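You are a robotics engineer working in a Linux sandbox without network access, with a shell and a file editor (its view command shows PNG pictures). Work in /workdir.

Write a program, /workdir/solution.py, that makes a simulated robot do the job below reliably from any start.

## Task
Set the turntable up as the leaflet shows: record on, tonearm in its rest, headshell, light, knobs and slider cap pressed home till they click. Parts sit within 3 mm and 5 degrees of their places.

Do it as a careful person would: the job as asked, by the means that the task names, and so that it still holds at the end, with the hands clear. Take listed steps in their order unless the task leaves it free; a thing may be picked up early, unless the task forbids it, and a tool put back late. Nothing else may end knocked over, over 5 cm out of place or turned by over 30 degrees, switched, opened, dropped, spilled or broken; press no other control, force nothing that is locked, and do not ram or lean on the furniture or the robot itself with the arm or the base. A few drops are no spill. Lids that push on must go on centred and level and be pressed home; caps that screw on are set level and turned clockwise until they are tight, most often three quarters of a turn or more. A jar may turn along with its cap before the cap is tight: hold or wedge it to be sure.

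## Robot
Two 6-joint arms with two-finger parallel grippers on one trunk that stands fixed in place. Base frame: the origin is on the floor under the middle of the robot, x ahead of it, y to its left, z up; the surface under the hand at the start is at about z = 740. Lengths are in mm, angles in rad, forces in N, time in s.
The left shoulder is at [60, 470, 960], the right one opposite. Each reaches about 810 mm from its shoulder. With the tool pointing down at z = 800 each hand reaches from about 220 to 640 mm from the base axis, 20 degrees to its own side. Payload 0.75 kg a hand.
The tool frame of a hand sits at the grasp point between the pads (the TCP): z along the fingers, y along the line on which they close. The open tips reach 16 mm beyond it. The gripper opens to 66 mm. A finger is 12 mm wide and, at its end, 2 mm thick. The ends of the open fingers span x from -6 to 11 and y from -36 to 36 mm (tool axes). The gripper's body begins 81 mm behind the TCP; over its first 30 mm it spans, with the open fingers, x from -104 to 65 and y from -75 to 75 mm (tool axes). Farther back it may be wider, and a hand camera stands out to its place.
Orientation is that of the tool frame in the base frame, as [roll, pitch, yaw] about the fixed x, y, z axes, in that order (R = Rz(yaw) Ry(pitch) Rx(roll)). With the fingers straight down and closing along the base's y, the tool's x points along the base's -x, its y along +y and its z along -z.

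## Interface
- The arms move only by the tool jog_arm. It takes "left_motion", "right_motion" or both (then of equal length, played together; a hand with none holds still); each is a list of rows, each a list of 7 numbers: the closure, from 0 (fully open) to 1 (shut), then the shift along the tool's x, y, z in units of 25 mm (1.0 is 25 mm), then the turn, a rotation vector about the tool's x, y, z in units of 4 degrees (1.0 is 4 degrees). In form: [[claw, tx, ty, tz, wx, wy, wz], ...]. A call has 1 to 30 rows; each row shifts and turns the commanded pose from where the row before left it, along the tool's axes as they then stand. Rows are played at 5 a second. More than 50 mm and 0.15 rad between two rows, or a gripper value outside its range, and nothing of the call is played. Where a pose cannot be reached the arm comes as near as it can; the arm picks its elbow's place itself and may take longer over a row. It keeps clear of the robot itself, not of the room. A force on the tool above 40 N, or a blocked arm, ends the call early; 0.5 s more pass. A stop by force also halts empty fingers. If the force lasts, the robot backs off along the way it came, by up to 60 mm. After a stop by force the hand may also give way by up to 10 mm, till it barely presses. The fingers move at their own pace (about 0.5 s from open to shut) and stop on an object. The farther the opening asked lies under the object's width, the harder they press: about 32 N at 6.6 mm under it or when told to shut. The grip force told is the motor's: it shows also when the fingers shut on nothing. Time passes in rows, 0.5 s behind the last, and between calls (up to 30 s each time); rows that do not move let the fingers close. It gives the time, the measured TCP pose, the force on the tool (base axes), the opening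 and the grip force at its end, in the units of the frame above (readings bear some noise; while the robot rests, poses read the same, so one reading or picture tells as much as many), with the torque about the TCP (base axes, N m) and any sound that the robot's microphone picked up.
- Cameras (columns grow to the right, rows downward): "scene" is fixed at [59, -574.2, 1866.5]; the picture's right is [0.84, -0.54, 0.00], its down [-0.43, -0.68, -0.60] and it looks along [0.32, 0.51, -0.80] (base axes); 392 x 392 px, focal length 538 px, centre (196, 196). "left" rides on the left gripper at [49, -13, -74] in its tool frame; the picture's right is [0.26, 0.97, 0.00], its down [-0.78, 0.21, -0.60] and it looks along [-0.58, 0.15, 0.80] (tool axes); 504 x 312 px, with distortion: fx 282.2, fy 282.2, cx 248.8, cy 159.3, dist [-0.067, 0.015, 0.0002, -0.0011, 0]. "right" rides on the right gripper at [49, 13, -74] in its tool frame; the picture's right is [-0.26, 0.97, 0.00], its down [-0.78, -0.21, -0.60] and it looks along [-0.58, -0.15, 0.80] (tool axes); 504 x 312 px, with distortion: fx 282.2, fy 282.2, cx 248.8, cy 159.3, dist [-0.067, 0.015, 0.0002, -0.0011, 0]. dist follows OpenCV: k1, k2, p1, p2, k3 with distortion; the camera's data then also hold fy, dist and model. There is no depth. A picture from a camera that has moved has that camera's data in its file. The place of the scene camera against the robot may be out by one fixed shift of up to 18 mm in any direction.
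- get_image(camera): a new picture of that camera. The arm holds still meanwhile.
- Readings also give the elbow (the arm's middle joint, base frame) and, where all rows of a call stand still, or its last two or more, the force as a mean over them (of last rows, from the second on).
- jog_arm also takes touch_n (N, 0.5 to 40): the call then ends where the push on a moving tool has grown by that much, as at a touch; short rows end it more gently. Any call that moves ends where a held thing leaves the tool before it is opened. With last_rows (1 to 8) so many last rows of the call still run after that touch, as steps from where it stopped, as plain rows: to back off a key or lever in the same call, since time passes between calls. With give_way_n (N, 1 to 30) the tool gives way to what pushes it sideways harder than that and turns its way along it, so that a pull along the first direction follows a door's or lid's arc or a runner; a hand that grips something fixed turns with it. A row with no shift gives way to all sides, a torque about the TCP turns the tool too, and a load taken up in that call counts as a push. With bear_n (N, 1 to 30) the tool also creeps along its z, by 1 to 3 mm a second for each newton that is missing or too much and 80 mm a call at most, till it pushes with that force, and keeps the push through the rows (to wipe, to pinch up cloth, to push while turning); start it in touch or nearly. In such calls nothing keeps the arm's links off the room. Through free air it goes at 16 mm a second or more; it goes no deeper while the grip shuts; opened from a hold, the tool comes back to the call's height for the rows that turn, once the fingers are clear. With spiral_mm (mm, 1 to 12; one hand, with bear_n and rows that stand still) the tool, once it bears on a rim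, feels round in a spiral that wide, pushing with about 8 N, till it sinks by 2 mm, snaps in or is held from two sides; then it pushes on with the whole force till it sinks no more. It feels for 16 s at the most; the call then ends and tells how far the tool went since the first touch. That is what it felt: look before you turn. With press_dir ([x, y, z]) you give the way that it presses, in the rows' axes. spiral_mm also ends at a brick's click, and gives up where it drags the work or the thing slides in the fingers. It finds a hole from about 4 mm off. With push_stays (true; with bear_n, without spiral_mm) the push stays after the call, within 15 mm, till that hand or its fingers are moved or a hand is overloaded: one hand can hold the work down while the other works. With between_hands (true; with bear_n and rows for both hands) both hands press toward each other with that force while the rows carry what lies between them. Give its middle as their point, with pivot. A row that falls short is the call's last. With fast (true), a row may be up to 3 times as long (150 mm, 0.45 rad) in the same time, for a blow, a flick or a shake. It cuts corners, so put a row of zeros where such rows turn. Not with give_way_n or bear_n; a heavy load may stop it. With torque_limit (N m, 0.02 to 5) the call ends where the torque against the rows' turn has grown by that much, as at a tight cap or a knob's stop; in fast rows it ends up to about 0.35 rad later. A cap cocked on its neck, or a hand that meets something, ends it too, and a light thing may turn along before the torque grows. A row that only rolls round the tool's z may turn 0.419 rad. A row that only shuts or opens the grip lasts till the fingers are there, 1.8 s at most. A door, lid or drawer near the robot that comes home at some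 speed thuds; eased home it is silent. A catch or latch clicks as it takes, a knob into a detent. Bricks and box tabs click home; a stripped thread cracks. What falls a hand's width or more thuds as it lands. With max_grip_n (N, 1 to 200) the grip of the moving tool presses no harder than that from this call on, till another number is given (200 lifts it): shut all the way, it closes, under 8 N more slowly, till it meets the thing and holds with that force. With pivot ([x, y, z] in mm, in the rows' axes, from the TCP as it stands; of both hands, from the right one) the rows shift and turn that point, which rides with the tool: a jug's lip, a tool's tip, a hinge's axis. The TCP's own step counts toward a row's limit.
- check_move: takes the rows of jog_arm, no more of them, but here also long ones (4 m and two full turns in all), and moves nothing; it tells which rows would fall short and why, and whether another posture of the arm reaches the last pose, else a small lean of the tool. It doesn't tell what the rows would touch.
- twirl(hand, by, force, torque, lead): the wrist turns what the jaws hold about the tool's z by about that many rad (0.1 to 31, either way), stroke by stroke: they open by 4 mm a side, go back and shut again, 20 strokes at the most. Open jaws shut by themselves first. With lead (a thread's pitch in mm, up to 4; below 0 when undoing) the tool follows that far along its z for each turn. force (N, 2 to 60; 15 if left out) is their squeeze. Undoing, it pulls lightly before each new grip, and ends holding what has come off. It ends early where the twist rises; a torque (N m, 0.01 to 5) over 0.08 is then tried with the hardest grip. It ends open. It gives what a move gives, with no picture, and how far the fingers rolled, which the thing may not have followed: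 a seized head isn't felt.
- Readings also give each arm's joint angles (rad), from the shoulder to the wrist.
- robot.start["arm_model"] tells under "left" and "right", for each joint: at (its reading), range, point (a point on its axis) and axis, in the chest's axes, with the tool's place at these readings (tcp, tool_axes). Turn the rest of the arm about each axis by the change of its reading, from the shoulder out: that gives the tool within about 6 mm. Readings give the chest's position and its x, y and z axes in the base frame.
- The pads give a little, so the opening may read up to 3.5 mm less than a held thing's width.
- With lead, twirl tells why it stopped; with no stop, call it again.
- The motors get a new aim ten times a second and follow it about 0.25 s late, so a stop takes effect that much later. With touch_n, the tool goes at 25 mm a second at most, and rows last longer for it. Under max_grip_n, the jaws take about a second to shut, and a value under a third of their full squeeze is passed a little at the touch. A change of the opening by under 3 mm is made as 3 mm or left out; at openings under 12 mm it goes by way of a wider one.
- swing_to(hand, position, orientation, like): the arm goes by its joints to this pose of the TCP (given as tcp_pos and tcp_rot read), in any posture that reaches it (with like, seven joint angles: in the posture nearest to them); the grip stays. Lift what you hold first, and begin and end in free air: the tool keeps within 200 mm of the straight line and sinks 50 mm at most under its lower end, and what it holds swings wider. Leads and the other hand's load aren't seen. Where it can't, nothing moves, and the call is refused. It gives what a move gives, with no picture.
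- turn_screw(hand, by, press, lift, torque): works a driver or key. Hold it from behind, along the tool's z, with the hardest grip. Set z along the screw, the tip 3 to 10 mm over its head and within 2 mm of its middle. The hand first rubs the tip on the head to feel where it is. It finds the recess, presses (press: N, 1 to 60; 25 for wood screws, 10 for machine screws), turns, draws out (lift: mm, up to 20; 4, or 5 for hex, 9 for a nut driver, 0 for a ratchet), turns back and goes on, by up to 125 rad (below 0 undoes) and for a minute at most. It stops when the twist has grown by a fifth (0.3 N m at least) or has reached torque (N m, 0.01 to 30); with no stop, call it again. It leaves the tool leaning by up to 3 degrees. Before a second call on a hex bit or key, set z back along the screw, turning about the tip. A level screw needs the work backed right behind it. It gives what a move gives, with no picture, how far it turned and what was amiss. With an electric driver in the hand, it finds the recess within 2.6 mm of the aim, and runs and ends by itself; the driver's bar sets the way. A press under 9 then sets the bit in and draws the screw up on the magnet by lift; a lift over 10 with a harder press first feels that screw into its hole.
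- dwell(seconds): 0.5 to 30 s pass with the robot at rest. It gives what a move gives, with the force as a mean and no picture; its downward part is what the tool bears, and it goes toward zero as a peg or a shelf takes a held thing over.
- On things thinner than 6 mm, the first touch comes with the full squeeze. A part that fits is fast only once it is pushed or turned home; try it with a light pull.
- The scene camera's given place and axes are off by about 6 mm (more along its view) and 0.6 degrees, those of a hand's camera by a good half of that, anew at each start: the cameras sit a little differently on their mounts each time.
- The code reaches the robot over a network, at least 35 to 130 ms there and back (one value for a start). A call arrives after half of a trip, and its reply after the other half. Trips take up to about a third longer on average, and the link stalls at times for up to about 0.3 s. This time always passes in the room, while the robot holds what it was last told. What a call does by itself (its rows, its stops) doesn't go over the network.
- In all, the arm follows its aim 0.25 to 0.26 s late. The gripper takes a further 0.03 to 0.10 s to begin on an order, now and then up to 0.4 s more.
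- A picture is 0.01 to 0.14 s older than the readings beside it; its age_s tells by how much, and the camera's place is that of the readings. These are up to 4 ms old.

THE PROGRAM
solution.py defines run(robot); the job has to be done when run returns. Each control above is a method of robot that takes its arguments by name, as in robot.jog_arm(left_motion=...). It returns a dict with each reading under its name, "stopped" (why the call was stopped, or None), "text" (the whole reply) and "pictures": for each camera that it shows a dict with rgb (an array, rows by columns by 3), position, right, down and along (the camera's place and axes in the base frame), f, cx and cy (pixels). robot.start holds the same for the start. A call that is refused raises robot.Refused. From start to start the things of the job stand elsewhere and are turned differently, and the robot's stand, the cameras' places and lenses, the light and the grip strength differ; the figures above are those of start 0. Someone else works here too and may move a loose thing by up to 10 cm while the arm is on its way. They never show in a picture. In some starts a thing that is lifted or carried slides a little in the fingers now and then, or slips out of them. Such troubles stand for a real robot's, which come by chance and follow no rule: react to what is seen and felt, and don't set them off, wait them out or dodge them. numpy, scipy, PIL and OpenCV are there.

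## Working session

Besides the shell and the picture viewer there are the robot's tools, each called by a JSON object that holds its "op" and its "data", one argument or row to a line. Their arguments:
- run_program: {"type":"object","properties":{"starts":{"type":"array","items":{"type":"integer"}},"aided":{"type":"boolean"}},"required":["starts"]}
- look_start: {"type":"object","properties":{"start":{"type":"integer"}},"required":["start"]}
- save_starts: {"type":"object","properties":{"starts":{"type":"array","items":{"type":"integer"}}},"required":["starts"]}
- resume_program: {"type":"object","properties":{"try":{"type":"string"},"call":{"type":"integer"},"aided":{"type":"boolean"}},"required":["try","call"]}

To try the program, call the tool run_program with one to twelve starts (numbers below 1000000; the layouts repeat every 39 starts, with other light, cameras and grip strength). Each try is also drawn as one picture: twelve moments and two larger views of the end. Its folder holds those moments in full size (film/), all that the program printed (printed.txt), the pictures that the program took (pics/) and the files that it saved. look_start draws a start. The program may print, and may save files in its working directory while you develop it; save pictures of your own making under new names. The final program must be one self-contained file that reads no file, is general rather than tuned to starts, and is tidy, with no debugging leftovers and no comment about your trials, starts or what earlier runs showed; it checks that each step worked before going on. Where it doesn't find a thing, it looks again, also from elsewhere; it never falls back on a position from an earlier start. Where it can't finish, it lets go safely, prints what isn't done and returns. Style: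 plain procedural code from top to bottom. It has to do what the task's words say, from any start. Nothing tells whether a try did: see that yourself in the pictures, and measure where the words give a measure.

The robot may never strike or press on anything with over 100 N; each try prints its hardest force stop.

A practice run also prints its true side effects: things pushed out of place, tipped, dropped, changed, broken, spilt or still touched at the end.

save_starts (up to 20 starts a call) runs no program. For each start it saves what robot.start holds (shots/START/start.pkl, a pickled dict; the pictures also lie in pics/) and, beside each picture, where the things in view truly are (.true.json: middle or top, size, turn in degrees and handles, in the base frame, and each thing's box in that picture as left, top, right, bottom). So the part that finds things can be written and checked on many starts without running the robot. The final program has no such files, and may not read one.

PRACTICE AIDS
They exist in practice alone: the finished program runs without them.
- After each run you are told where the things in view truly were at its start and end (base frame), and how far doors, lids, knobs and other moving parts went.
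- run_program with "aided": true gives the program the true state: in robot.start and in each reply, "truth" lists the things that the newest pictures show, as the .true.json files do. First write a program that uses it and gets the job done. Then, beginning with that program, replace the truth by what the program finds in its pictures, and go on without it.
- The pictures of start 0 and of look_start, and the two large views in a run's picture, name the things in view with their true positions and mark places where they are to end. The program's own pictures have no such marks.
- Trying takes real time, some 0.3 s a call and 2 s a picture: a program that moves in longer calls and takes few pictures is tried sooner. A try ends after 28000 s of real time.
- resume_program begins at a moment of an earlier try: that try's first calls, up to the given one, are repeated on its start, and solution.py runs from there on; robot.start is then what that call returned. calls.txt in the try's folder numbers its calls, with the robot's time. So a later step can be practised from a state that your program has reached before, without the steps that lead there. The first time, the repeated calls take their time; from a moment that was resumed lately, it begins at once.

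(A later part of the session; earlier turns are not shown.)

{"op": "run_program", "data": {
  "starts": [152,141,142,131,127,138,200,201,202,203,204,205],
  "aided": true
}}

```text
start 152: the program ran to its end; ended at 1294 s after 831 calls; force stops 0; side effects: none; picture: runs/042_start152/film.png
truly, at the start (base frame, mm): turntable base middle [560.0, 56.0, 780.0], turned -90.0 degrees; spindle hub middle [365.0, 231.0, 761.0], turned 176.0 degrees; platter middle [448.0, 366.0, 747.0], turned 80.0 degrees; slipmat middle [616.0, 376.0, 832.0], turned -105.0 degrees; single adapter middle [393.0, 110.0, 748.0], turned -61.0 degrees; vinyl record middle [672.0, 360.0, 835.0], turned -105.0 degrees; tonearm middle [556.0, -184.0, 753.0], turned -88.0 degrees; counterweight middle [558.0, -274.0, 770.0], turned -79.0 degrees; headshell middle [407.0, -159.0, 749.0], turned -85.0 degrees; target light middle [406.0, -93.0, 747.0], turned -135.0 degrees; red knob middle [344.0, -142.0, 749.0], turned 43.0 degrees; yellow knob middle [405.0, 0.0, 749.0], turned 66.0 degrees; blue knob middle [448.0, -249.0, 749.0], turned 28.0 degrees; slider cap middle [695.0, -137.0, 747.0], turned 39.0 degrees; parts block middle [582.0, -268.0, 750.0], turned -79.0 degrees
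truly, at the end (base frame, mm): turntable base middle [572.0, 61.0, 780.0], turned -98.0 degrees; spindle hub middle [593.0, 122.0, 808.0], turned -30.0 degrees; platter middle [592.0, 122.0, 799.0], turned -88.0 degrees; slipmat middle [592.0, 122.0, 808.0], turned -139.0 degrees; single adapter middle [592.0, 122.0, 817.0], turned -29.0 degrees; vinyl record middle [592.0, 122.0, 810.0], turned 85.0 degrees; tonearm middle [589.0, 0.0, 810.0], turned -97.0 degrees; counterweight middle [638.0, -7.0, 816.0], turned -97.0 degrees; headshell middle [497.0, 12.0, 812.0], turned -98.0 degrees; target light middle [488.0, 68.0, 813.0], turned -110.0 degrees; red knob middle [626.0, -74.0, 797.0], turned -62.0 degrees; yellow knob middle [577.0, -67.0, 797.0], turned 23.0 degrees; blue knob middle [527.0, -60.0, 797.0], turned -38.0 degrees; slider cap middle [476.0, -53.0, 796.0], turned -98.0 degrees

start 141: the program ran to its end; ended at 1169 s after 710 calls; force stops 0; side effects: none; picture: runs/042_start141/film.png
truly, at the start (base frame, mm): turntable base middle [524.0, -41.0, 780.0], turned -90.0 degrees; spindle hub middle [352.0, 98.0, 761.0], turned -105.0 degrees; platter middle [398.0, 247.0, 747.0], turned 96.0 degrees; slipmat middle [623.0, 240.0, 832.0], turned -94.0 degrees; single adapter middle [325.0, -41.0, 748.0], turned 139.0 degrees; vinyl record middle [681.0, 236.0, 835.0], turned -94.0 degrees; tonearm middle [550.0, -245.0, 753.0], turned -80.0 degrees; counterweight middle [565.0, -321.0, 770.0], turned -91.0 degrees; headshell middle [365.0, -199.0, 749.0], turned -111.0 degrees; target light middle [319.0, -124.0, 747.0], turned 126.0 degrees; red knob middle [531.0, -407.0, 749.0], turned 101.0 degrees; yellow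 knob middle [438.0, -278.0, 749.0], turned -40.0 degrees; blue knob middle [369.0, -347.0, 749.0], turned 139.0 degrees; slider cap middle [672.0, -179.0, 747.0], turned -94.0 degrees; parts block middle [590.0, -321.0, 750.0], turned -91.0 degrees
truly, at the end (base frame, mm): turntable base middle [501.0, -24.0, 780.0], turned -99.0 degrees; platter middle [523.0, 37.0, 799.0], turned -18.0 degrees; single adapter middle [523.0, 37.0, 817.0], turned 153.0 degrees; vinyl record middle [522.0, 37.0, 810.0], turned 2.0 degrees; tonearm middle [517.0, -86.0, 810.0], turned -98.0 degrees; counterweight middle [574.0, -94.0, 816.0], turned -98.0 degrees; headshell middle [425.0, -72.0, 812.0], turned -98.0 degrees; red knob middle [553.0, -160.0, 797.0], turned 63.0 degrees; yellow knob middle [503.0, -152.0, 797.0], turned -49.0 degrees; blue knob middle [454.0, -144.0, 797.0], turned 10.0 degrees; slider cap middle [403.0, -136.0, 796.0], turned -101.0 degrees

start 142: the program ran to its end; ended at 1179 s after 724 calls; force stops 0; side effects: none; picture: runs/042_start142/film.png
truly, at the start (base frame, mm): turntable base middle [448.0, 53.0, 780.0], turned 92.0 degrees; spindle hub middle [271.0, 281.0, 761.0], turned 173.0 degrees; platter middle [316.0, 422.0, 747.0], turned 101.0 degrees; slipmat middle [484.0, 407.0, 832.0], turned -117.0 degrees; single adapter middle [264.0, 110.0, 748.0], turned 130.0 degrees; vinyl record middle [536.0, 381.0, 835.0], turned -117.0 degrees; tonearm middle [447.0, -182.0, 753.0], turned -91.0 degrees; counterweight middle [472.0, -263.0, 770.0], turned -103.0 degrees; headshell middle [383.0, -140.0, 749.0], turned -93.0 degrees; target light middle [555.0, -183.0, 747.0], turned -104.0 degrees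; red knob middle [334.0, -231.0, 749.0], turned 11.0 degrees; yellow knob middle [279.0, -1.0, 749.0], turned 61.0 degrees; blue knob middle [296.0, -101.0, 749.0], turned -167.0 degrees; slider cap middle [277.0, -294.0, 747.0], turned -61.0 degrees; record rack middle [510.0, 394.0, 760.0], turned -117.0 degrees; parts block middle [497.0, -267.0, 750.0], turned -103.0 degrees
truly, at the end (base frame, mm): turntable base middle [469.0, 47.0, 780.0], turned 85.0 degrees; single adapter middle [451.0, -15.0, 817.0], turned -38.0 degrees; vinyl record middle [451.0, -15.0, 810.0], turned -140.0 degrees; tonearm middle [449.0, 107.0, 810.0], turned 85.0 degrees; counterweight middle [397.0, 111.0, 816.0], turned -95.0 degrees; headshell middle [542.0, 99.0, 812.0], turned 85.0 degrees; target light middle [553.0, 43.0, 813.0], turned -123.0 degrees; red knob middle [408.0, 179.0, 797.0], turned 46.0 degrees; yellow knob middle [458.0, 175.0, 797.0], turned 87.0 degrees; blue knob middle [508.0, 170.0, 797.0], turned -132.0 degrees; slider cap middle [560.0, 166.0, 796.0], turned 86.0 degrees

start 131: the program ran to its end; ended at 1326 s after 780 calls; force stops 0; side effects: none; picture: runs/042_start131/film.png
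truly, at the start (base frame, mm): turntable base middle [469.0, -47.0, 780.0], turned 91.0 degrees; spindle hub middle [302.0, -130.0, 761.0], turned 53.0 degrees; platter middle [294.0, 348.0, 747.0], turned 120.0 degrees; slipmat middle [555.0, 236.0, 832.0], turned -83.0 degrees; single adapter middle [229.0, -230.0, 748.0], turned 14.0 degrees; vinyl record middle [612.0, 244.0, 835.0], turned -83.0 degrees; tonearm middle [445.0, -248.0, 753.0], turned -82.0 degrees; counterweight middle [440.0, -323.0, 770.0], turned -89.0 degrees; headshell middle [211.0, -153.0, 749.0], turned -120.0 degrees; target light middle [420.0, -433.0, 747.0], turned 123.0 degrees; red knob middle [292.0, -20.0, 749.0], turned 67.0 degrees; yellow knob middle [379.0, -351.0, 749.0], turned 88.0 degrees; blue knob middle [306.0, 94.0, 749.0], turned -81.0 degrees; slider cap middle [369.0, -401.0, 747.0], turned -105.0 degrees; parts block middle [465.0, -322.0, 750.0], turned -89.0 degrees; record rack middle [584.0, 240.0, 760.0], turned -83.0 degrees
truly, at the end (base frame, mm): turntable base middle [468.0, -47.0, 780.0], turned 91.0 degrees; platter middle [458.0, -111.0, 799.0], turned -155.0 degrees; single adapter middle [458.0, -111.0, 817.0], turned -121.0 degrees; vinyl record middle [458.0, -111.0, 810.0], turned 18.0 degrees; tonearm middle [442.0, 11.0, 810.0], turned 91.0 degrees; counterweight middle [388.0, 10.0, 816.0], turned -89.0 degrees; headshell middle [535.0, 12.0, 812.0], turned 91.0 degrees; target light middle [552.0, -42.0, 813.0], turned -107.0 degrees; red knob middle [394.0, 78.0, 797.0], turned 79.0 degrees; yellow knob middle [444.0, 79.0, 797.0], turned -60.0 degrees; blue knob middle [494.0, 80.0, 797.0], turned -68.0 degrees; slider cap middle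 [546.0, 81.0, 796.0], turned 91.0 degrees

start 127: the program ran to its end; ended at 900 s after 568 calls; force stops 0; side effects: sd rack tipped; picture: runs/042_start127/film.png
truly, at the start (base frame, mm): turntable base middle [540.0, 65.0, 780.0], turned -82.0 degrees; spindle hub middle [357.0, 152.0, 761.0], turned -109.0 degrees; platter middle [412.0, 383.0, 747.0], turned -8.0 degrees; slipmat middle [549.0, 373.0, 832.0], turned -92.0 degrees; single adapter middle [362.0, -94.0, 748.0], turned 85.0 degrees; vinyl record middle [607.0, 372.0, 835.0], turned -92.0 degrees; tonearm middle [534.0, -145.0, 753.0], turned -91.0 degrees; counterweight middle [488.0, -221.0, 770.0], turned -93.0 degrees; headshell middle [334.0, -33.0, 749.0], turned -112.0 degrees; target light middle [295.0, -211.0, 747.0], turned 98.0 degrees; red knob middle [420.0, -168.0, 749.0], turned -123.0 degrees; yellow knob middle [368.0, 80.0, 749.0], turned 57.0 degrees; blue knob middle [367.0, 257.0, 749.0], turned 114.0 degrees; slider cap middle [386.0, -255.0, 747.0], turned -178.0 degrees; record rack middle [579.0, 373.0, 760.0], turned -92.0 degrees; parts block middle [513.0, -221.0, 750.0], turned -93.0 degrees
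truly, at the end (base frame, mm): turntable base middle [563.0, 84.0, 780.0], turned -82.0 degrees; platter middle [566.0, 149.0, 799.0], turned 99.0 degrees; slipmat middle [567.0, 149.0, 808.0], turned -137.0 degrees; single adapter middle [566.0, 149.0, 817.0], turned 114.0 degrees; vinyl record middle [702.0, 369.0, 811.0], turned -92.0 degrees; tonearm middle [534.0, -145.0, 753.0], turned -91.0 degrees; counterweight middle [488.0, -221.0, 770.0], turned -93.0 degrees; headshell middle [334.0, -33.0, 749.0], turned -112.0 degrees; red knob middle [420.0, -168.0, 749.0], turned -123.0 degrees; yellow knob middle [368.0, 80.0, 749.0], turned 57.0 degrees; blue knob middle [367.0, 257.0, 749.0], turned 114.0 degrees

start 138: the program ran to its end; ended at 1000 s after 612 calls; force stops 0; side effects: none; picture: runs/042_start138/film.png
truly, at the start (base frame, mm): turntable base middle [500.0, 20.0, 780.0], turned -88.0 degrees; spindle hub middle [306.0, 164.0, 761.0], turned 56.0 degrees; platter middle [339.0, 311.0, 747.0], turned -6.0 degrees; slipmat middle [580.0, 326.0, 832.0], turned -116.0 degrees; single adapter middle [293.0, 32.0, 748.0], turned -75.0 degrees; vinyl record middle [632.0, 301.0, 835.0], turned -116.0 degrees; tonearm middle [481.0, -185.0, 753.0], turned -97.0 degrees; counterweight middle [507.0, -273.0, 770.0], turned -90.0 degrees; headshell middle [429.0, -251.0, 749.0], turned -119.0 degrees; target light middle [630.0, -310.0, 747.0], turned 119.0 degrees; yellow knob middle [396.0, -343.0, 749.0], turned -126.0 degrees; blue knob middle [338.0, -62.0, 749.0], turned 178.0 degrees; parts block middle [532.0, -272.0, 750.0], turned -90.0 degrees; leaflet middle [747.0, -13.0, 873.0], turned -87.0 degrees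; record rack middle [606.0, 313.0, 760.0], turned -116.0 degrees
truly, at the end (base frame, mm): turntable base middle [499.0, 20.0, 780.0], turned -88.0 degrees; spindle hub middle [509.0, 84.0, 808.0], turned -60.0 degrees; platter middle [509.0, 84.0, 799.0], turned -106.0 degrees; single adapter middle [509.0, 84.0, 817.0], turned -4.0 degrees; vinyl record middle [509.0, 85.0, 810.0], turned -159.0 degrees; tonearm middle [526.0, -37.0, 810.0], turned -89.0 degrees; counterweight middle [579.0, -36.0, 816.0], turned -89.0 degrees; headshell middle [433.0, -40.0, 812.0], turned -89.0 degrees; target light middle [416.0, 13.0, 812.0], turned -153.0 degrees; red knob middle [575.0, -104.0, 797.0], turned 53.0 degrees; yellow knob middle [525.0, -106.0, 797.0], turned 105.0 degrees; blue knob middle [475.0, -107.0, 797.0], turned 169.0 degrees; slider cap middle [423.0, -109.0, 796.0], turned -90.0 degrees

start 200: the program ran to its end; ended at 1123 s after 723 calls; force stops 0; side effects: none; picture: runs/042_start200/film.png
truly, at the start (base frame, mm): turntable base middle [554.0, 22.0, 780.0], turned 97.0 degrees; spindle hub middle [452.0, 243.0, 761.0], turned 178.0 degrees; platter middle [418.0, 376.0, 747.0], turned 86.0 degrees; slipmat middle [603.0, 307.0, 832.0], turned -72.0 degrees; single adapter middle [336.0, 149.0, 748.0], turned 170.0 degrees; vinyl record middle [658.0, 325.0, 835.0], turned -72.0 degrees; tonearm middle [564.0, -215.0, 753.0], turned -89.0 degrees; counterweight middle [573.0, -285.0, 770.0], turned -99.0 degrees; headshell middle [419.0, -184.0, 749.0], turned -112.0 degrees; target light middle [478.0, -321.0, 747.0], turned 118.0 degrees; red knob middle [353.0, 76.0, 749.0], turned -16.0 degrees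; yellow knob middle [423.0, -297.0, 749.0], turned -48.0 degrees; blue knob middle [344.0, -126.0, 749.0], turned 75.0 degrees; slider cap middle [317.0, -6.0, 747.0], turned -111.0 degrees; parts block middle [598.0, -288.0, 750.0], turned -99.0 degrees; record rack middle [631.0, 316.0, 760.0], turned -72.0 degrees
truly, at the end (base frame, mm): turntable base middle [552.0, 23.0, 780.0], turned 97.0 degrees; platter middle [548.0, -43.0, 799.0], turned -10.0 degrees; single adapter middle [548.0, -42.0, 817.0], turned 137.0 degrees; vinyl record middle [548.0, -42.0, 810.0], turned -98.0 degrees; tonearm middle [520.0, 77.0, 810.0], turned 97.0 degrees; counterweight middle [468.0, 71.0, 816.0], turned -83.0 degrees; headshell middle [613.0, 89.0, 811.0], turned 97.0 degrees; target light middle [635.0, 37.0, 813.0], turned 163.0 degrees; red knob middle [466.0, 139.0, 797.0], turned 1.0 degrees; yellow knob middle [515.0, 145.0, 797.0], turned -171.0 degrees; slider cap middle [617.0, 157.0, 796.0], turned 97.0 degrees

start 201: the program ran to its end; ended at 1038 s after 640 calls; force stops 0; side effects: none; picture: runs/042_start201/film.png
truly, at the start (base frame, mm): turntable base middle [537.0, -35.0, 780.0], turned -86.0 degrees; spindle hub middle [307.0, 110.0, 761.0], turned -90.0 degrees; platter middle [413.0, 306.0, 747.0], turned 84.0 degrees; slipmat middle [587.0, 262.0, 832.0], turned -85.0 degrees; single adapter middle [342.0, -66.0, 748.0], turned 105.0 degrees; vinyl record middle [645.0, 268.0, 835.0], turned -85.0 degrees; tonearm middle [556.0, -240.0, 753.0], turned -87.0 degrees; counterweight middle [546.0, -310.0, 770.0], turned -94.0 degrees; headshell middle [338.0, -183.0, 749.0], turned -88.0 degrees; target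 light middle [319.0, -278.0, 747.0], turned 151.0 degrees; red knob middle [569.0, -395.0, 749.0], turned 109.0 degrees; yellow knob middle [410.0, -322.0, 749.0], turned -80.0 degrees; blue knob middle [383.0, -121.0, 749.0], turned -33.0 degrees; slider cap middle [440.0, -412.0, 747.0], turned -113.0 degrees; parts block middle [571.0, -311.0, 750.0], turned -94.0 degrees; record rack middle [616.0, 265.0, 760.0], turned -85.0 degrees
truly, at the end (base frame, mm): turntable base middle [537.0, -35.0, 780.0], turned -86.0 degrees; single adapter middle [544.0, 29.0, 817.0], turned 128.0 degrees; vinyl record middle [544.0, 30.0, 810.0], turned 8.0 degrees; tonearm middle [565.0, -91.0, 810.0], turned -86.0 degrees; counterweight middle [618.0, -88.0, 816.0], turned -86.0 degrees; headshell middle [472.0, -98.0, 812.0], turned -86.0 degrees; target light middle [453.0, -45.0, 813.0], turned -176.0 degrees; red knob middle [617.0, -156.0, 797.0], turned 163.0 degrees; yellow knob middle [567.0, -160.0, 797.0], turned 133.0 degrees; blue knob middle [517.0, -163.0, 797.0], turned -48.0 degrees; slider cap middle [465.0, -166.0, 796.0], turned -87.0 degrees

start 202: the program ran to its end; ended at 1057 s after 646 calls; force stops 0; side effects: none; picture: runs/042_start202/film.png
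truly, at the start (base frame, mm): turntable base middle [475.0, -81.0, 780.0], turned 93.0 degrees; spindle hub middle [301.0, 29.0, 761.0], turned 165.0 degrees; platter middle [355.0, 216.0, 747.0], turned -15.0 degrees; slipmat middle [512.0, 239.0, 832.0], turned -98.0 degrees; single adapter middle [304.0, -61.0, 748.0], turned -48.0 degrees; vinyl record middle [570.0, 231.0, 835.0], turned -98.0 degrees; tonearm middle [499.0, -292.0, 753.0], turned -92.0 degrees; counterweight middle [507.0, -360.0, 770.0], turned -92.0 degrees; headshell middle [281.0, -244.0, 749.0], turned -104.0 degrees; target light middle [278.0, -295.0, 747.0], turned -23.0 degrees; red knob middle [381.0, -365.0, 749.0], turned -65.0 degrees; yellow knob middle [386.0, -297.0, 749.0], turned 68.0 degrees; blue knob middle [263.0, -152.0, 749.0], turned -131.0 degrees; slider cap middle [314.0, -446.0, 747.0], turned -125.0 degrees; parts block middle [532.0, -360.0, 750.0], turned -92.0 degrees; record rack middle [542.0, 235.0, 760.0], turned -98.0 degrees
truly, at the end (base frame, mm): turntable base middle [473.0, -79.0, 780.0], turned 93.0 degrees; spindle hub middle [465.0, -143.0, 808.0], turned 142.0 degrees; single adapter middle [465.0, -143.0, 817.0], turned -115.0 degrees; vinyl record middle [465.0, -143.0, 810.0], turned 30.0 degrees; tonearm middle [445.0, -22.0, 810.0], turned 94.0 degrees; counterweight middle [392.0, -26.0, 816.0], turned -86.0 degrees; headshell middle [538.0, -16.0, 811.0], turned 94.0 degrees; target light middle [557.0, -71.0, 813.0], turned -104.0 degrees; blue knob middle [494.0, 48.0, 797.0], turned -68.0 degrees; slider cap middle [546.0, 51.0, 796.0], turned 93.0 degrees

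start 203: the program ran to its end; ended at 982 s after 598 calls; force stops 0; side effects: none; picture: runs/042_start203/film.png
truly, at the start (base frame, mm): turntable base middle [497.0, 24.0, 780.0], turned -97.0 degrees; spindle hub middle [305.0, 169.0, 761.0], turned -101.0 degrees; platter middle [338.0, 327.0, 747.0], turned 23.0 degrees; slipmat middle [518.0, 320.0, 832.0], turned -80.0 degrees; single adapter middle [327.0, 87.0, 748.0], turned -140.0 degrees; vinyl record middle [575.0, 330.0, 835.0], turned -80.0 degrees; tonearm middle [538.0, -206.0, 753.0], turned -84.0 degrees; counterweight middle [475.0, -308.0, 770.0], turned -78.0 degrees; headshell middle [313.0, -218.0, 749.0], turned -57.0 degrees; target light middle [672.0, -269.0, 747.0], turned -161.0 degrees; red knob middle [329.0, -112.0, 749.0], turned -86.0 degrees; yellow knob middle [323.0, -30.0, 749.0], turned 113.0 degrees; blue knob middle [311.0, -324.0, 749.0], turned -48.0 degrees; slider cap middle [422.0, -221.0, 747.0], turned -129.0 degrees; parts block middle [499.0, -302.0, 750.0], turned -78.0 degrees; record rack middle [547.0, 325.0, 760.0], turned -80.0 degrees
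truly, at the end (base frame, mm): turntable base middle [496.0, 24.0, 780.0], turned -97.0 degrees; platter middle [515.0, 86.0, 799.0], turned -168.0 degrees; single adapter middle [515.0, 86.0, 817.0], turned -136.0 degrees; vinyl record middle [514.0, 87.0, 810.0], turned 38.0 degrees; tonearm middle [514.0, -37.0, 810.0], turned -96.0 degrees; counterweight middle [566.0, -43.0, 816.0], turned 84.0 degrees; headshell middle [421.0, -26.0, 812.0], turned -97.0 degrees; target light middle [412.0, 29.0, 813.0], turned -170.0 degrees; red knob middle [553.0, -110.0, 797.0], turned -23.0 degrees; yellow knob middle [503.0, -104.0, 797.0], turned 87.0 degrees; blue knob middle [454.0, -98.0, 797.0], turned -164.0 degrees; slider cap middle [402.0, -92.0, 796.0], turned -97.0 degrees

start 204: the program ran to its end; ended at 1044 s after 648 calls; force stops 0; side effects: none; picture: runs/042_start204/film.png
truly, at the start (base frame, mm): turntable base middle [439.0, 19.0, 780.0], turned -85.0 degrees; spindle hub middle [240.0, 156.0, 761.0], turned -10.0 degrees; platter middle [289.0, 309.0, 747.0], turned -58.0 degrees; slipmat middle [465.0, 333.0, 832.0], turned -106.0 degrees; single adapter middle [266.0, 88.0, 748.0], turned -76.0 degrees; vinyl record middle [521.0, 317.0, 835.0], turned -106.0 degrees; tonearm middle [491.0, -197.0, 753.0], turned -79.0 degrees; counterweight middle [452.0, -292.0, 770.0], turned -80.0 degrees; headshell middle [248.0, -74.0, 749.0], turned -78.0 degrees; target light middle [243.0, 28.0, 747.0], turned 165.0 degrees; red knob middle [366.0, -390.0, 749.0], turned -136.0 degrees; yellow knob middle [315.0, -187.0, 749.0], turned 47.0 degrees; blue knob middle [253.0, -251.0, 749.0], turned 92.0 degrees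; slider cap middle [253.0, -21.0, 747.0], turned 111.0 degrees; record rack middle [493.0, 325.0, 760.0], turned -106.0 degrees; parts block middle [477.0, -287.0, 750.0], turned -80.0 degrees
truly, at the end (base frame, mm): turntable base middle [439.0, 19.0, 780.0], turned -85.0 degrees; spindle hub middle [446.0, 84.0, 808.0], turned -145.0 degrees; platter middle [445.0, 84.0, 799.0], turned -165.0 degrees; slipmat middle [445.0, 84.0, 808.0], turned 43.0 degrees; single adapter middle [445.0, 84.0, 817.0], turned 148.0 degrees; vinyl record middle [445.0, 84.0, 810.0], turned -135.0 degrees; tonearm middle [468.0, -37.0, 810.0], turned -86.0 degrees; counterweight middle [520.0, -33.0, 816.0], turned 94.0 degrees; headshell middle [375.0, -44.0, 812.0], turned -86.0 degrees; target light middle [355.0, 9.0, 813.0], turned 135.0 degrees; red knob middle [521.0, -101.0, 797.0], turned 99.0 degrees; yellow knob middle [471.0, -105.0, 797.0], turned -90.0 degrees; blue knob middle [421.0, -109.0, 797.0], turned -43.0 degrees; slider cap middle [369.0, -113.0, 796.0], turned -86.0 degrees

start 205: the program ran to its end; ended at 1161 s after 681 calls; force stops 0; side effects: none; picture: runs/042_start205/film.png
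truly, at the start (base frame, mm): turntable base middle [540.0, 65.0, 780.0], turned -82.0 degrees; spindle hub middle [357.0, 152.0, 761.0], turned -109.0 degrees; platter middle [412.0, 383.0, 747.0], turned -8.0 degrees; slipmat middle [549.0, 373.0, 832.0], turned -92.0 degrees; single adapter middle [362.0, -94.0, 748.0], turned 85.0 degrees; vinyl record middle [607.0, 372.0, 835.0], turned -92.0 degrees; tonearm middle [534.0, -145.0, 753.0], turned -91.0 degrees; counterweight middle [488.0, -221.0, 770.0], turned -93.0 degrees; headshell middle [334.0, -33.0, 749.0], turned -112.0 degrees; target light middle [295.0, -211.0, 747.0], turned 98.0 degrees; red knob middle [420.0, -168.0, 749.0], turned -123.0 degrees; yellow knob middle [368.0, 80.0, 749.0], turned 57.0 degrees; blue knob middle [367.0, 257.0, 749.0], turned 114.0 degrees; slider cap middle [386.0, -255.0, 747.0], turned -178.0 degrees; parts block middle [513.0, -221.0, 750.0], turned -93.0 degrees; record rack middle [579.0, 373.0, 760.0], turned -92.0 degrees
truly, at the end (base frame, mm): turntable base middle [514.0, 41.0, 780.0], turned -79.0 degrees; spindle hub middle [513.0, 106.0, 808.0], turned -14.0 degrees; slipmat middle [514.0, 107.0, 808.0], turned -131.0 degrees; single adapter middle [514.0, 106.0, 817.0], turned 107.0 degrees; vinyl record middle [514.0, 107.0, 810.0], turned 39.0 degrees; tonearm middle [549.0, -11.0, 810.0], turned -79.0 degrees; counterweight middle [601.0, -1.0, 816.0], turned -79.0 degrees; headshell middle [458.0, -29.0, 812.0], turned -79.0 degrees; target light middle [432.0, 22.0, 813.0], turned -154.0 degrees; red knob middle [608.0, -69.0, 797.0], turned 169.0 degrees; yellow knob middle [559.0, -78.0, 797.0], turned 62.0 degrees; blue knob middle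 [510.0, -88.0, 797.0], turned -21.0 degrees; slider cap middle [459.0, -97.0, 796.0], turned -79.0 degrees
```

```bash
cd /workdir; cat sm.sh; ./sm.sh 042 | cut -c1-200
```

```text
#!/bin/bash
for d in runs/$(printf %03d $1)_start${2:-*}; do echo "== $d"; grep -E "${3:-SETBACK|MOVED|Stopped|done|set up|REFUSED|RSS}" $d/log.txt | sed 's/SETBACK why Setback//' | cut -c1-${W:-130} | awk '{k=$0; sub(/^ *[0-9]+ +[0-9]+ /,"",k); gsub(/[0-9]+/,"",k); if(k==p){n++}else{if(n)print "   (x" n+1 ")"; n=0; print}; p=k} END{if(n)print "   (x" n+1 ")"}'; tail -3 $d/printed.txt; done
== runs/034_start0
== runs/034_start5
```

```bash
cd /workdir && ./sm.sh 42 | cut -c1-200
```

```text
== runs/042_start127
     MOVED 82 turntable base [23. 19.  0.] turn 0 tilt 0
 117  180 ('the hub is off its place')
     MOVED 204 vinyl record [ 79.  -2. -12.] turn -1 tilt 42
     MOVED 204 record rack [30. -1. 33.] turn 0 tilt 46
     MOVED 205 vinyl record [ 16.  -1. -12.] turn 0 tilt 31
     MOVED 205 record rack [12.  0.  4.] turn 0 tilt 57
 382  613 ("the fingers didn't shut on the record as they should")
   (x5)
 434  702 SETBACK why Missing('record')
 548  870 ("the fingers didn't shut on the record as they should")
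   (x2)
 564  898 SETBACK why Missing('record')
Stopped: no headway with the record (record)
Not done: record, tonearm, counterweight, headshell, red knob, yellow knob, blue knob, cap, light
RSS 234 CPU 174
== runs/042_start131
 201  345 ("the part doesn't go in")
 465  818 ("the headshell didn't click")
The turntable is set up.
RSS 246 CPU 117
== runs/042_start138
     MOVED 112 platter [98. 16.  0.] turn 0 tilt 0
 116  168 SETBACK why Missing('platter')
 232  388 tow done 9.4 n 0.0 miss [-0.7 -0.6 -0.2 0.1 0.0 0.3] force [9.4 -5.2 0.0]
   (x2)
 234  391 tow done 28.4 n 0.0 miss [-0.5 -0.2 -0.4 -0.0 -0.1 0.3] force [8.5 -4.8 0.2]
 235  392 tow done 37.4 n 0.0 miss [-0.6 -0.3 -0.1 0.1 0.1 0.3] force [8.1 -5.0 0.2]
 236  394 tow done 46.4 n 0.0 miss [-1.0 -1.0 0.1 0.0 0.1 0.2] force [8.4 -4.5 0.0]
 237  395 tow done 54.6 n 0.0 miss [-0.7 -0.2 -0.2 0.2 -0.0 0.5] force [7.5 -4.4 0.2]
 238  396 tow done 62.7 n 0.0 miss [-0.7 -0.1 -0.2 -0.0 -0.0 0.6] force [7.2 -4.3 0.1]
 239  398 tow done 69.8 n 0.0 miss [-0.7 -0.1 -0.5 0.1 -0.1 0.6] force [7.5 -4.4 -0.1]
 240  399 tow done 77.2 n 0.0 miss [-0.5 0.0 -0.1 0.0 0.0 0.5] force [7.1 -4.4 -0.3]
 241  401 tow done 86.9 n 0.0 miss [-0.9 -0.4 0.0 -0.1 -0.0 0.6] force [6.1 -4.1 -0.0]
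 242  402 tow done 95.1 n 0.0 miss [-0.7 -0.3 -0.4 0.1 -0.1 0.5] force [6.7 -4.0 -0.1]
The turntable is set up.
RSS 226 CPU 109
== runs/042_start141
  87  129 ('a swing went astray')
 255  441 tow done 10.5 n 0.0 miss [-0.2 -0.2 0.1 0.1 0.1 -0.3] force [13.9 -1.0 -3.2]
 256  443 tow done 21.5 n 0.0 miss [-0.0 -0.7 -0.2 0.2 0.0 -0.1] force [12.8 -0.7 -2.8]
 257  444 tow done 33.3 n 0.0 miss [0.0 -1.1 0.0 0.2 -0.0 -0.1] force [12.0 0.1 -3.2]
 258  446 tow done 44.8 n 0.0 miss [-0.3 -1.6 0.0 0.0 -0.1 -0.4] force [11.2 -0.2 -2.9]
   (x2)
 260  448 tow done 65.4 n 0.0 miss [-0.5 -3.4 -0.1 0.1 0.1 -0.8] force [10.6 0.0 -2.6]
 261  450 tow done 77.8 n 0.0 miss [-0.3 -2.7 -0.1 0.0 -0.0 -0.5] force [9.8 -0.1 -3.2]
 262  451 tow done 89.5 n 0.0 miss [-0.2 -2.4 -0.0 -0.0 0.1 -0.4] force [8.9 0.1 -3.0]
 263  452 tow done 101.0 n 0.0 miss [-0.2 -1.3 0.1 -0.1 -0.1 -0.3] force [8.9 -0.6 -3.4]
 567  952 tow done 5.4 n 0.0 miss [-0.2 -0.2 0.0 0.4 0.3 0.1] force [10.6 -16.3 -6.2]
   (x3)
 570  956 tow done 23.2 n 2.5 miss [-0.8 -0.8 -0.0 0.4 0.5 -0.1] force [11.6 -15.6 -5.7]
   (x4)
 574  961 tow done 50.7 n 2.5 miss [-1.7 -1.7 0.0 0.2 0.4 -0.2] force [11.7 -15.3 -6.2]
 575  963 tow done 57.0 n 2.5 miss [-2.1 -2.1 -0.1 0.3 0.3 -0.3] force [11.5 -15.1 -5.7]
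 576  964 tow done 62.5 n 2.5 miss [-2.0 -2.0 0.1 0.3 0.2 -0.4] force [11.7 -14.8 -6.0]
 577  966 tow done 67.4 n 5.0 miss [-2.4 -2.4 -0.0 0.3 0.6 -0.3] force [11.2 -14.2 -6.1]
   (x2)
 579  968 tow done 80.4 n 7.5 miss [-2.8 -2.8 -0.2 -0.0 0.5 -0.1] force [13.5 -15.0 -5.7]
   (x3)
     MOVED 598 slider cap [-10. -17.   0.] turn 7 tilt 90
   (x2)
 601  998 SETBACK why Missing('cap')
Stopped: can't multiply sequence by non-int of type 'numpy.bool'
The turntable is set up.
RSS 242 CPU 148
== runs/042_start142
 159  263 tow done 0.7 n 2.5 miss [0.0 0.2 0.1 -0.4 -0.8 0.5] force [-11.3 7.2 4.9]
   (x2)
 161  266 tow done 9.0 n 5.0 miss [0.0 -0.3 0.1 -0.4 -0.6 0.2] force [-15.4 7.9 3.5]
   (x4)
 165  271 tow done 41.4 n 5.0 miss [0.0 -1.8 0.0 -0.3 -0.3 -0.1] force [-16.3 8.7 3.6]
   (x5)
The turntable is set up.
RSS 241 CPU 135
== runs/042_start152
 206  327 tow done 8.7 n 0.0 miss [-0.1 0.1 0.2 -0.2 0.1 0.2] force [13.0 -7.2 -3.1]
 207  328 tow done 18.7 n 0.0 miss [-0.1 -0.4 0.3 -0.3 0.0 -0.1] force [12.5 -6.5 -3.8]
 208  330 tow done 27.9 n 0.0 miss [-0.3 0.2 -0.0 -0.1 0.2 0.4] force [11.4 -6.1 -3.1]
 209  331 tow done 36.6 n 0.0 miss [-0.3 -0.5 -0.1 -0.3 0.0 0.1] force [10.9 -5.2 -3.9]
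 210  332 tow done 46.5 n 0.0 miss [-0.1 0.3 0.1 -0.2 0.2 0.3] force [10.8 -5.4 -3.1]
 211  334 tow done 55.6 n 0.0 miss [-0.3 -0.1 0.1 -0.3 0.0 0.3] force [8.8 -5.2 -3.1]
 212  335 tow done 64.7 n 0.0 miss [-0.4 0.0 0.2 -0.2 0.1 0.5] force [9.2 -5.3 -2.8]
 213  337 tow done 71.4 n 0.0 miss [-0.4 -0.2 0.1 -0.2 0.0 0.3] force [8.8 -4.6 -3.3]
 214  338 tow done 78.4 n 0.0 miss [-0.1 0.1 0.2 -0.2 0.0 0.2] force [8.7 -4.5 -3.8]
 215  339 tow done 89.1 n 0.0 miss [-0.1 -0.4 0.1 -0.3 -0.1 -0.1] force [8.3 -4.8 -3.9]
 216  341 tow done 99.5 n 0.0 miss [-0.3 -0.5 0.2 -0.1 -0.2 0.0] force [7.6 -4.5 -3.7]
 310  524 tow done 1.1 n 2.5 miss [-0.2 -0.0 0.2 -1.0 -0.6 -0.6] force [-11.8 15.2 5.2]
   (x5)
 315  531 tow done 27.2 n 7.5 miss [-2.5 -0.0 0.3 -0.1 -0.1 -0.3] force [-8.9 19.7 -0.9]
   (x2)
 317  534 tow done 40.1 n 7.5 miss [-2.9 -0.0 0.4 -0.0 -0.1 -0.4] force [-9.1 20.2 0.0]
 318  535 tow done 45.8 n 7.5 miss [-3.1 -0.0 0.2 -0.0 -0.1 -0.4] force [-8.9 20.8 -0.1]
   (x2)
 320  538 tow done 59.5 n 7.5 miss [-3.2 -0.0 0.2 0.0 -0.1 -0.4] force [-8.8 20.1 -0.5]
 321  539 tow done 62.5 n 10.0 miss [-3.3 -0.0 0.3 -0.0 -0.0 -0.5] force [-7.7 19.4 -0.2]
 322  540 tow done 75.8 n 10.0 miss [-2.5 -0.0 0.3 0.3 0.1 -0.3] force [-5.4 18.6 -2.4]
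 323  542 tow done 90.3 n 10.0 miss [-2.1 -0.0 0.1 0.4 -0.0 -0.2] force [-7.8 21.1 -2.7]
 324  543 tow done 101.5 n 10.0 miss [-1.9 -0.0 0.1 0.4 0.2 -0.4] force [-8.0 21.0 -2.7]
 340  579 tow done 6.8 n 2.5 miss [-0.0 0.6 0.0 -0.5 0.5 0.5] force [16.3 10.3 -5.1]
 341  580 tow done 14.1 n 2.5 miss [-0.0 1.2 -0.2 -0.4 0.3 0.5] force [13.7 7.0 -4.9]
   (x3)
 344  584 tow done 41.4 n 5.0 miss [-0.1 2.1 -0.3 -0.3 -0.1 0.4] force [16.9 7.6 -4.3]
 345  586 tow done 54.0 n 5.0 miss [-0.1 2.3 -0.3 -0.2 0.0 0.4] force [16.8 7.6 -4.6]
 346  587 tow done 64.6 n 5.0 miss [-0.1 2.8 -0.2 -0.2 -0.0 0.3] force [16.9 7.1 -4.8]
 347  589 tow done 75.4 n 5.0 miss [-0.1 3.0 -0.2 -0.1 0.1 0.3] force [16.6 7.2 -4.5]
   (x3)
     MOVED 454 yellow knob [-2.  6.  1.] turn 0 tilt 1
     MOVED 455 yellow knob [-27.  89.  -1.] turn 3 tilt 0
 534  869 SETBACK why Missing('yellow knob')
 628 1023 tow done 2.1 n 2.5 miss [-0.5 0.3 -0.1 0.2 -0.3 1.2] force [-15.3 -20.9 10.5]
 629 1024 tow done 6.2 n 2.5 miss [-0.5 0.3 0.0 0.3 -0.3 1.0] force [-14.4 -19.1 7.5]
   (x2)
 631 1027 tow done 16.2 n 5.0 miss [-0.4 0.2 -0.1 0.2 -0.1 0.4] force [-12.9 -20.0 5.2]
 632 1029 tow done 23.7 n 5.0 miss [0.4 -0.2 -0.0 0.1 -0.1 0.2] force [-12.6 -19.4 4.4]
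 633 1030 tow done 31.5 n 5.0 miss [1.1 -0.7 0.1 0.2 -0.3 0.2] force [-13.5 -19.6 4.6]
 634 1031 tow done 43.0 n 5.0 miss [1.7 -1.1 -0.1 0.1 -0.4 0.1] force [-13.1 -19.6 4.5]
   (x5)
 639 1038 tow done 85.6 n 5.0 miss [3.4 -2.2 -0.1 -0.0 -0.5 0.1] force [-15.4 -21.3 4.7]
 640 1040 tow done 94.1 n 5.0 miss [3.6 -2.3 -0.2 0.1 -0.4 0.1] force [-15.3 -21.4 4.5]
   (x2)
 773 1249 ('no hand reaches the counterweight')
   (x9)
Stopped: no headway with the last check (no hand reaches the counterweight)
The turntable is set up.
RSS 255 CPU 151
== runs/042_start200
The turntable is set up.
RSS 245 CPU 111
== runs/042_start201
 591  954 ("the part doesn't go in")
The turntable is set up.
RSS 225 CPU 109
== runs/042_start202
The turntable is set up.
RSS 236 CPU 109
== runs/042_start203
The turntable is set up.
RSS 225 CPU 93
== runs/042_start204
     MOVED 116 platter [-12.  79.   0.] turn -1 tilt 0
 120  172 SETBACK why Missing('platter')
Stopped: can't multiply sequence by non-int of type 'numpy.bool'
The turntable is set up.
RSS 244 CPU 139
== runs/042_start205
 294  507 tow done 5.8 n 0.0 miss [-0.2 0.2 0.3 -0.5 0.4 0.4] force [14.9 18.3 -6.2]
   (x5)
 299  514 tow done 34.9 n 0.0 miss [-1.3 1.3 -0.0 -0.5 0.4 0.6] force [13.5 16.3 -6.9]
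 300  515 tow done 41.7 n 0.0 miss [-1.6 1.6 0.0 -0.3 0.3 0.4] force [14.7 17.7 -7.1]
 301  517 tow done 45.4 n 2.5 miss [-1.7 1.7 -0.0 -0.5 0.5 0.6] force [15.0 17.9 -6.7]
   (x2)
 303  519 tow done 61.5 n 2.5 miss [-2.2 2.2 0.1 -0.4 0.5 0.5] force [14.9 17.3 -6.2]
 304  521 tow done 69.9 n 2.5 miss [-2.3 2.3 -0.2 -0.4 0.6 0.6] force [14.7 16.9 -6.2]
   (x6)
 363  645 ("the part doesn't go in")
     MOVED 535 blue knob [-26.  35.   0.] turn -3 tilt 0
   (x2)
 538  936 SETBACK why Missing('blue knob')
The turntable is set up.
RSS 234 CPU 121
```

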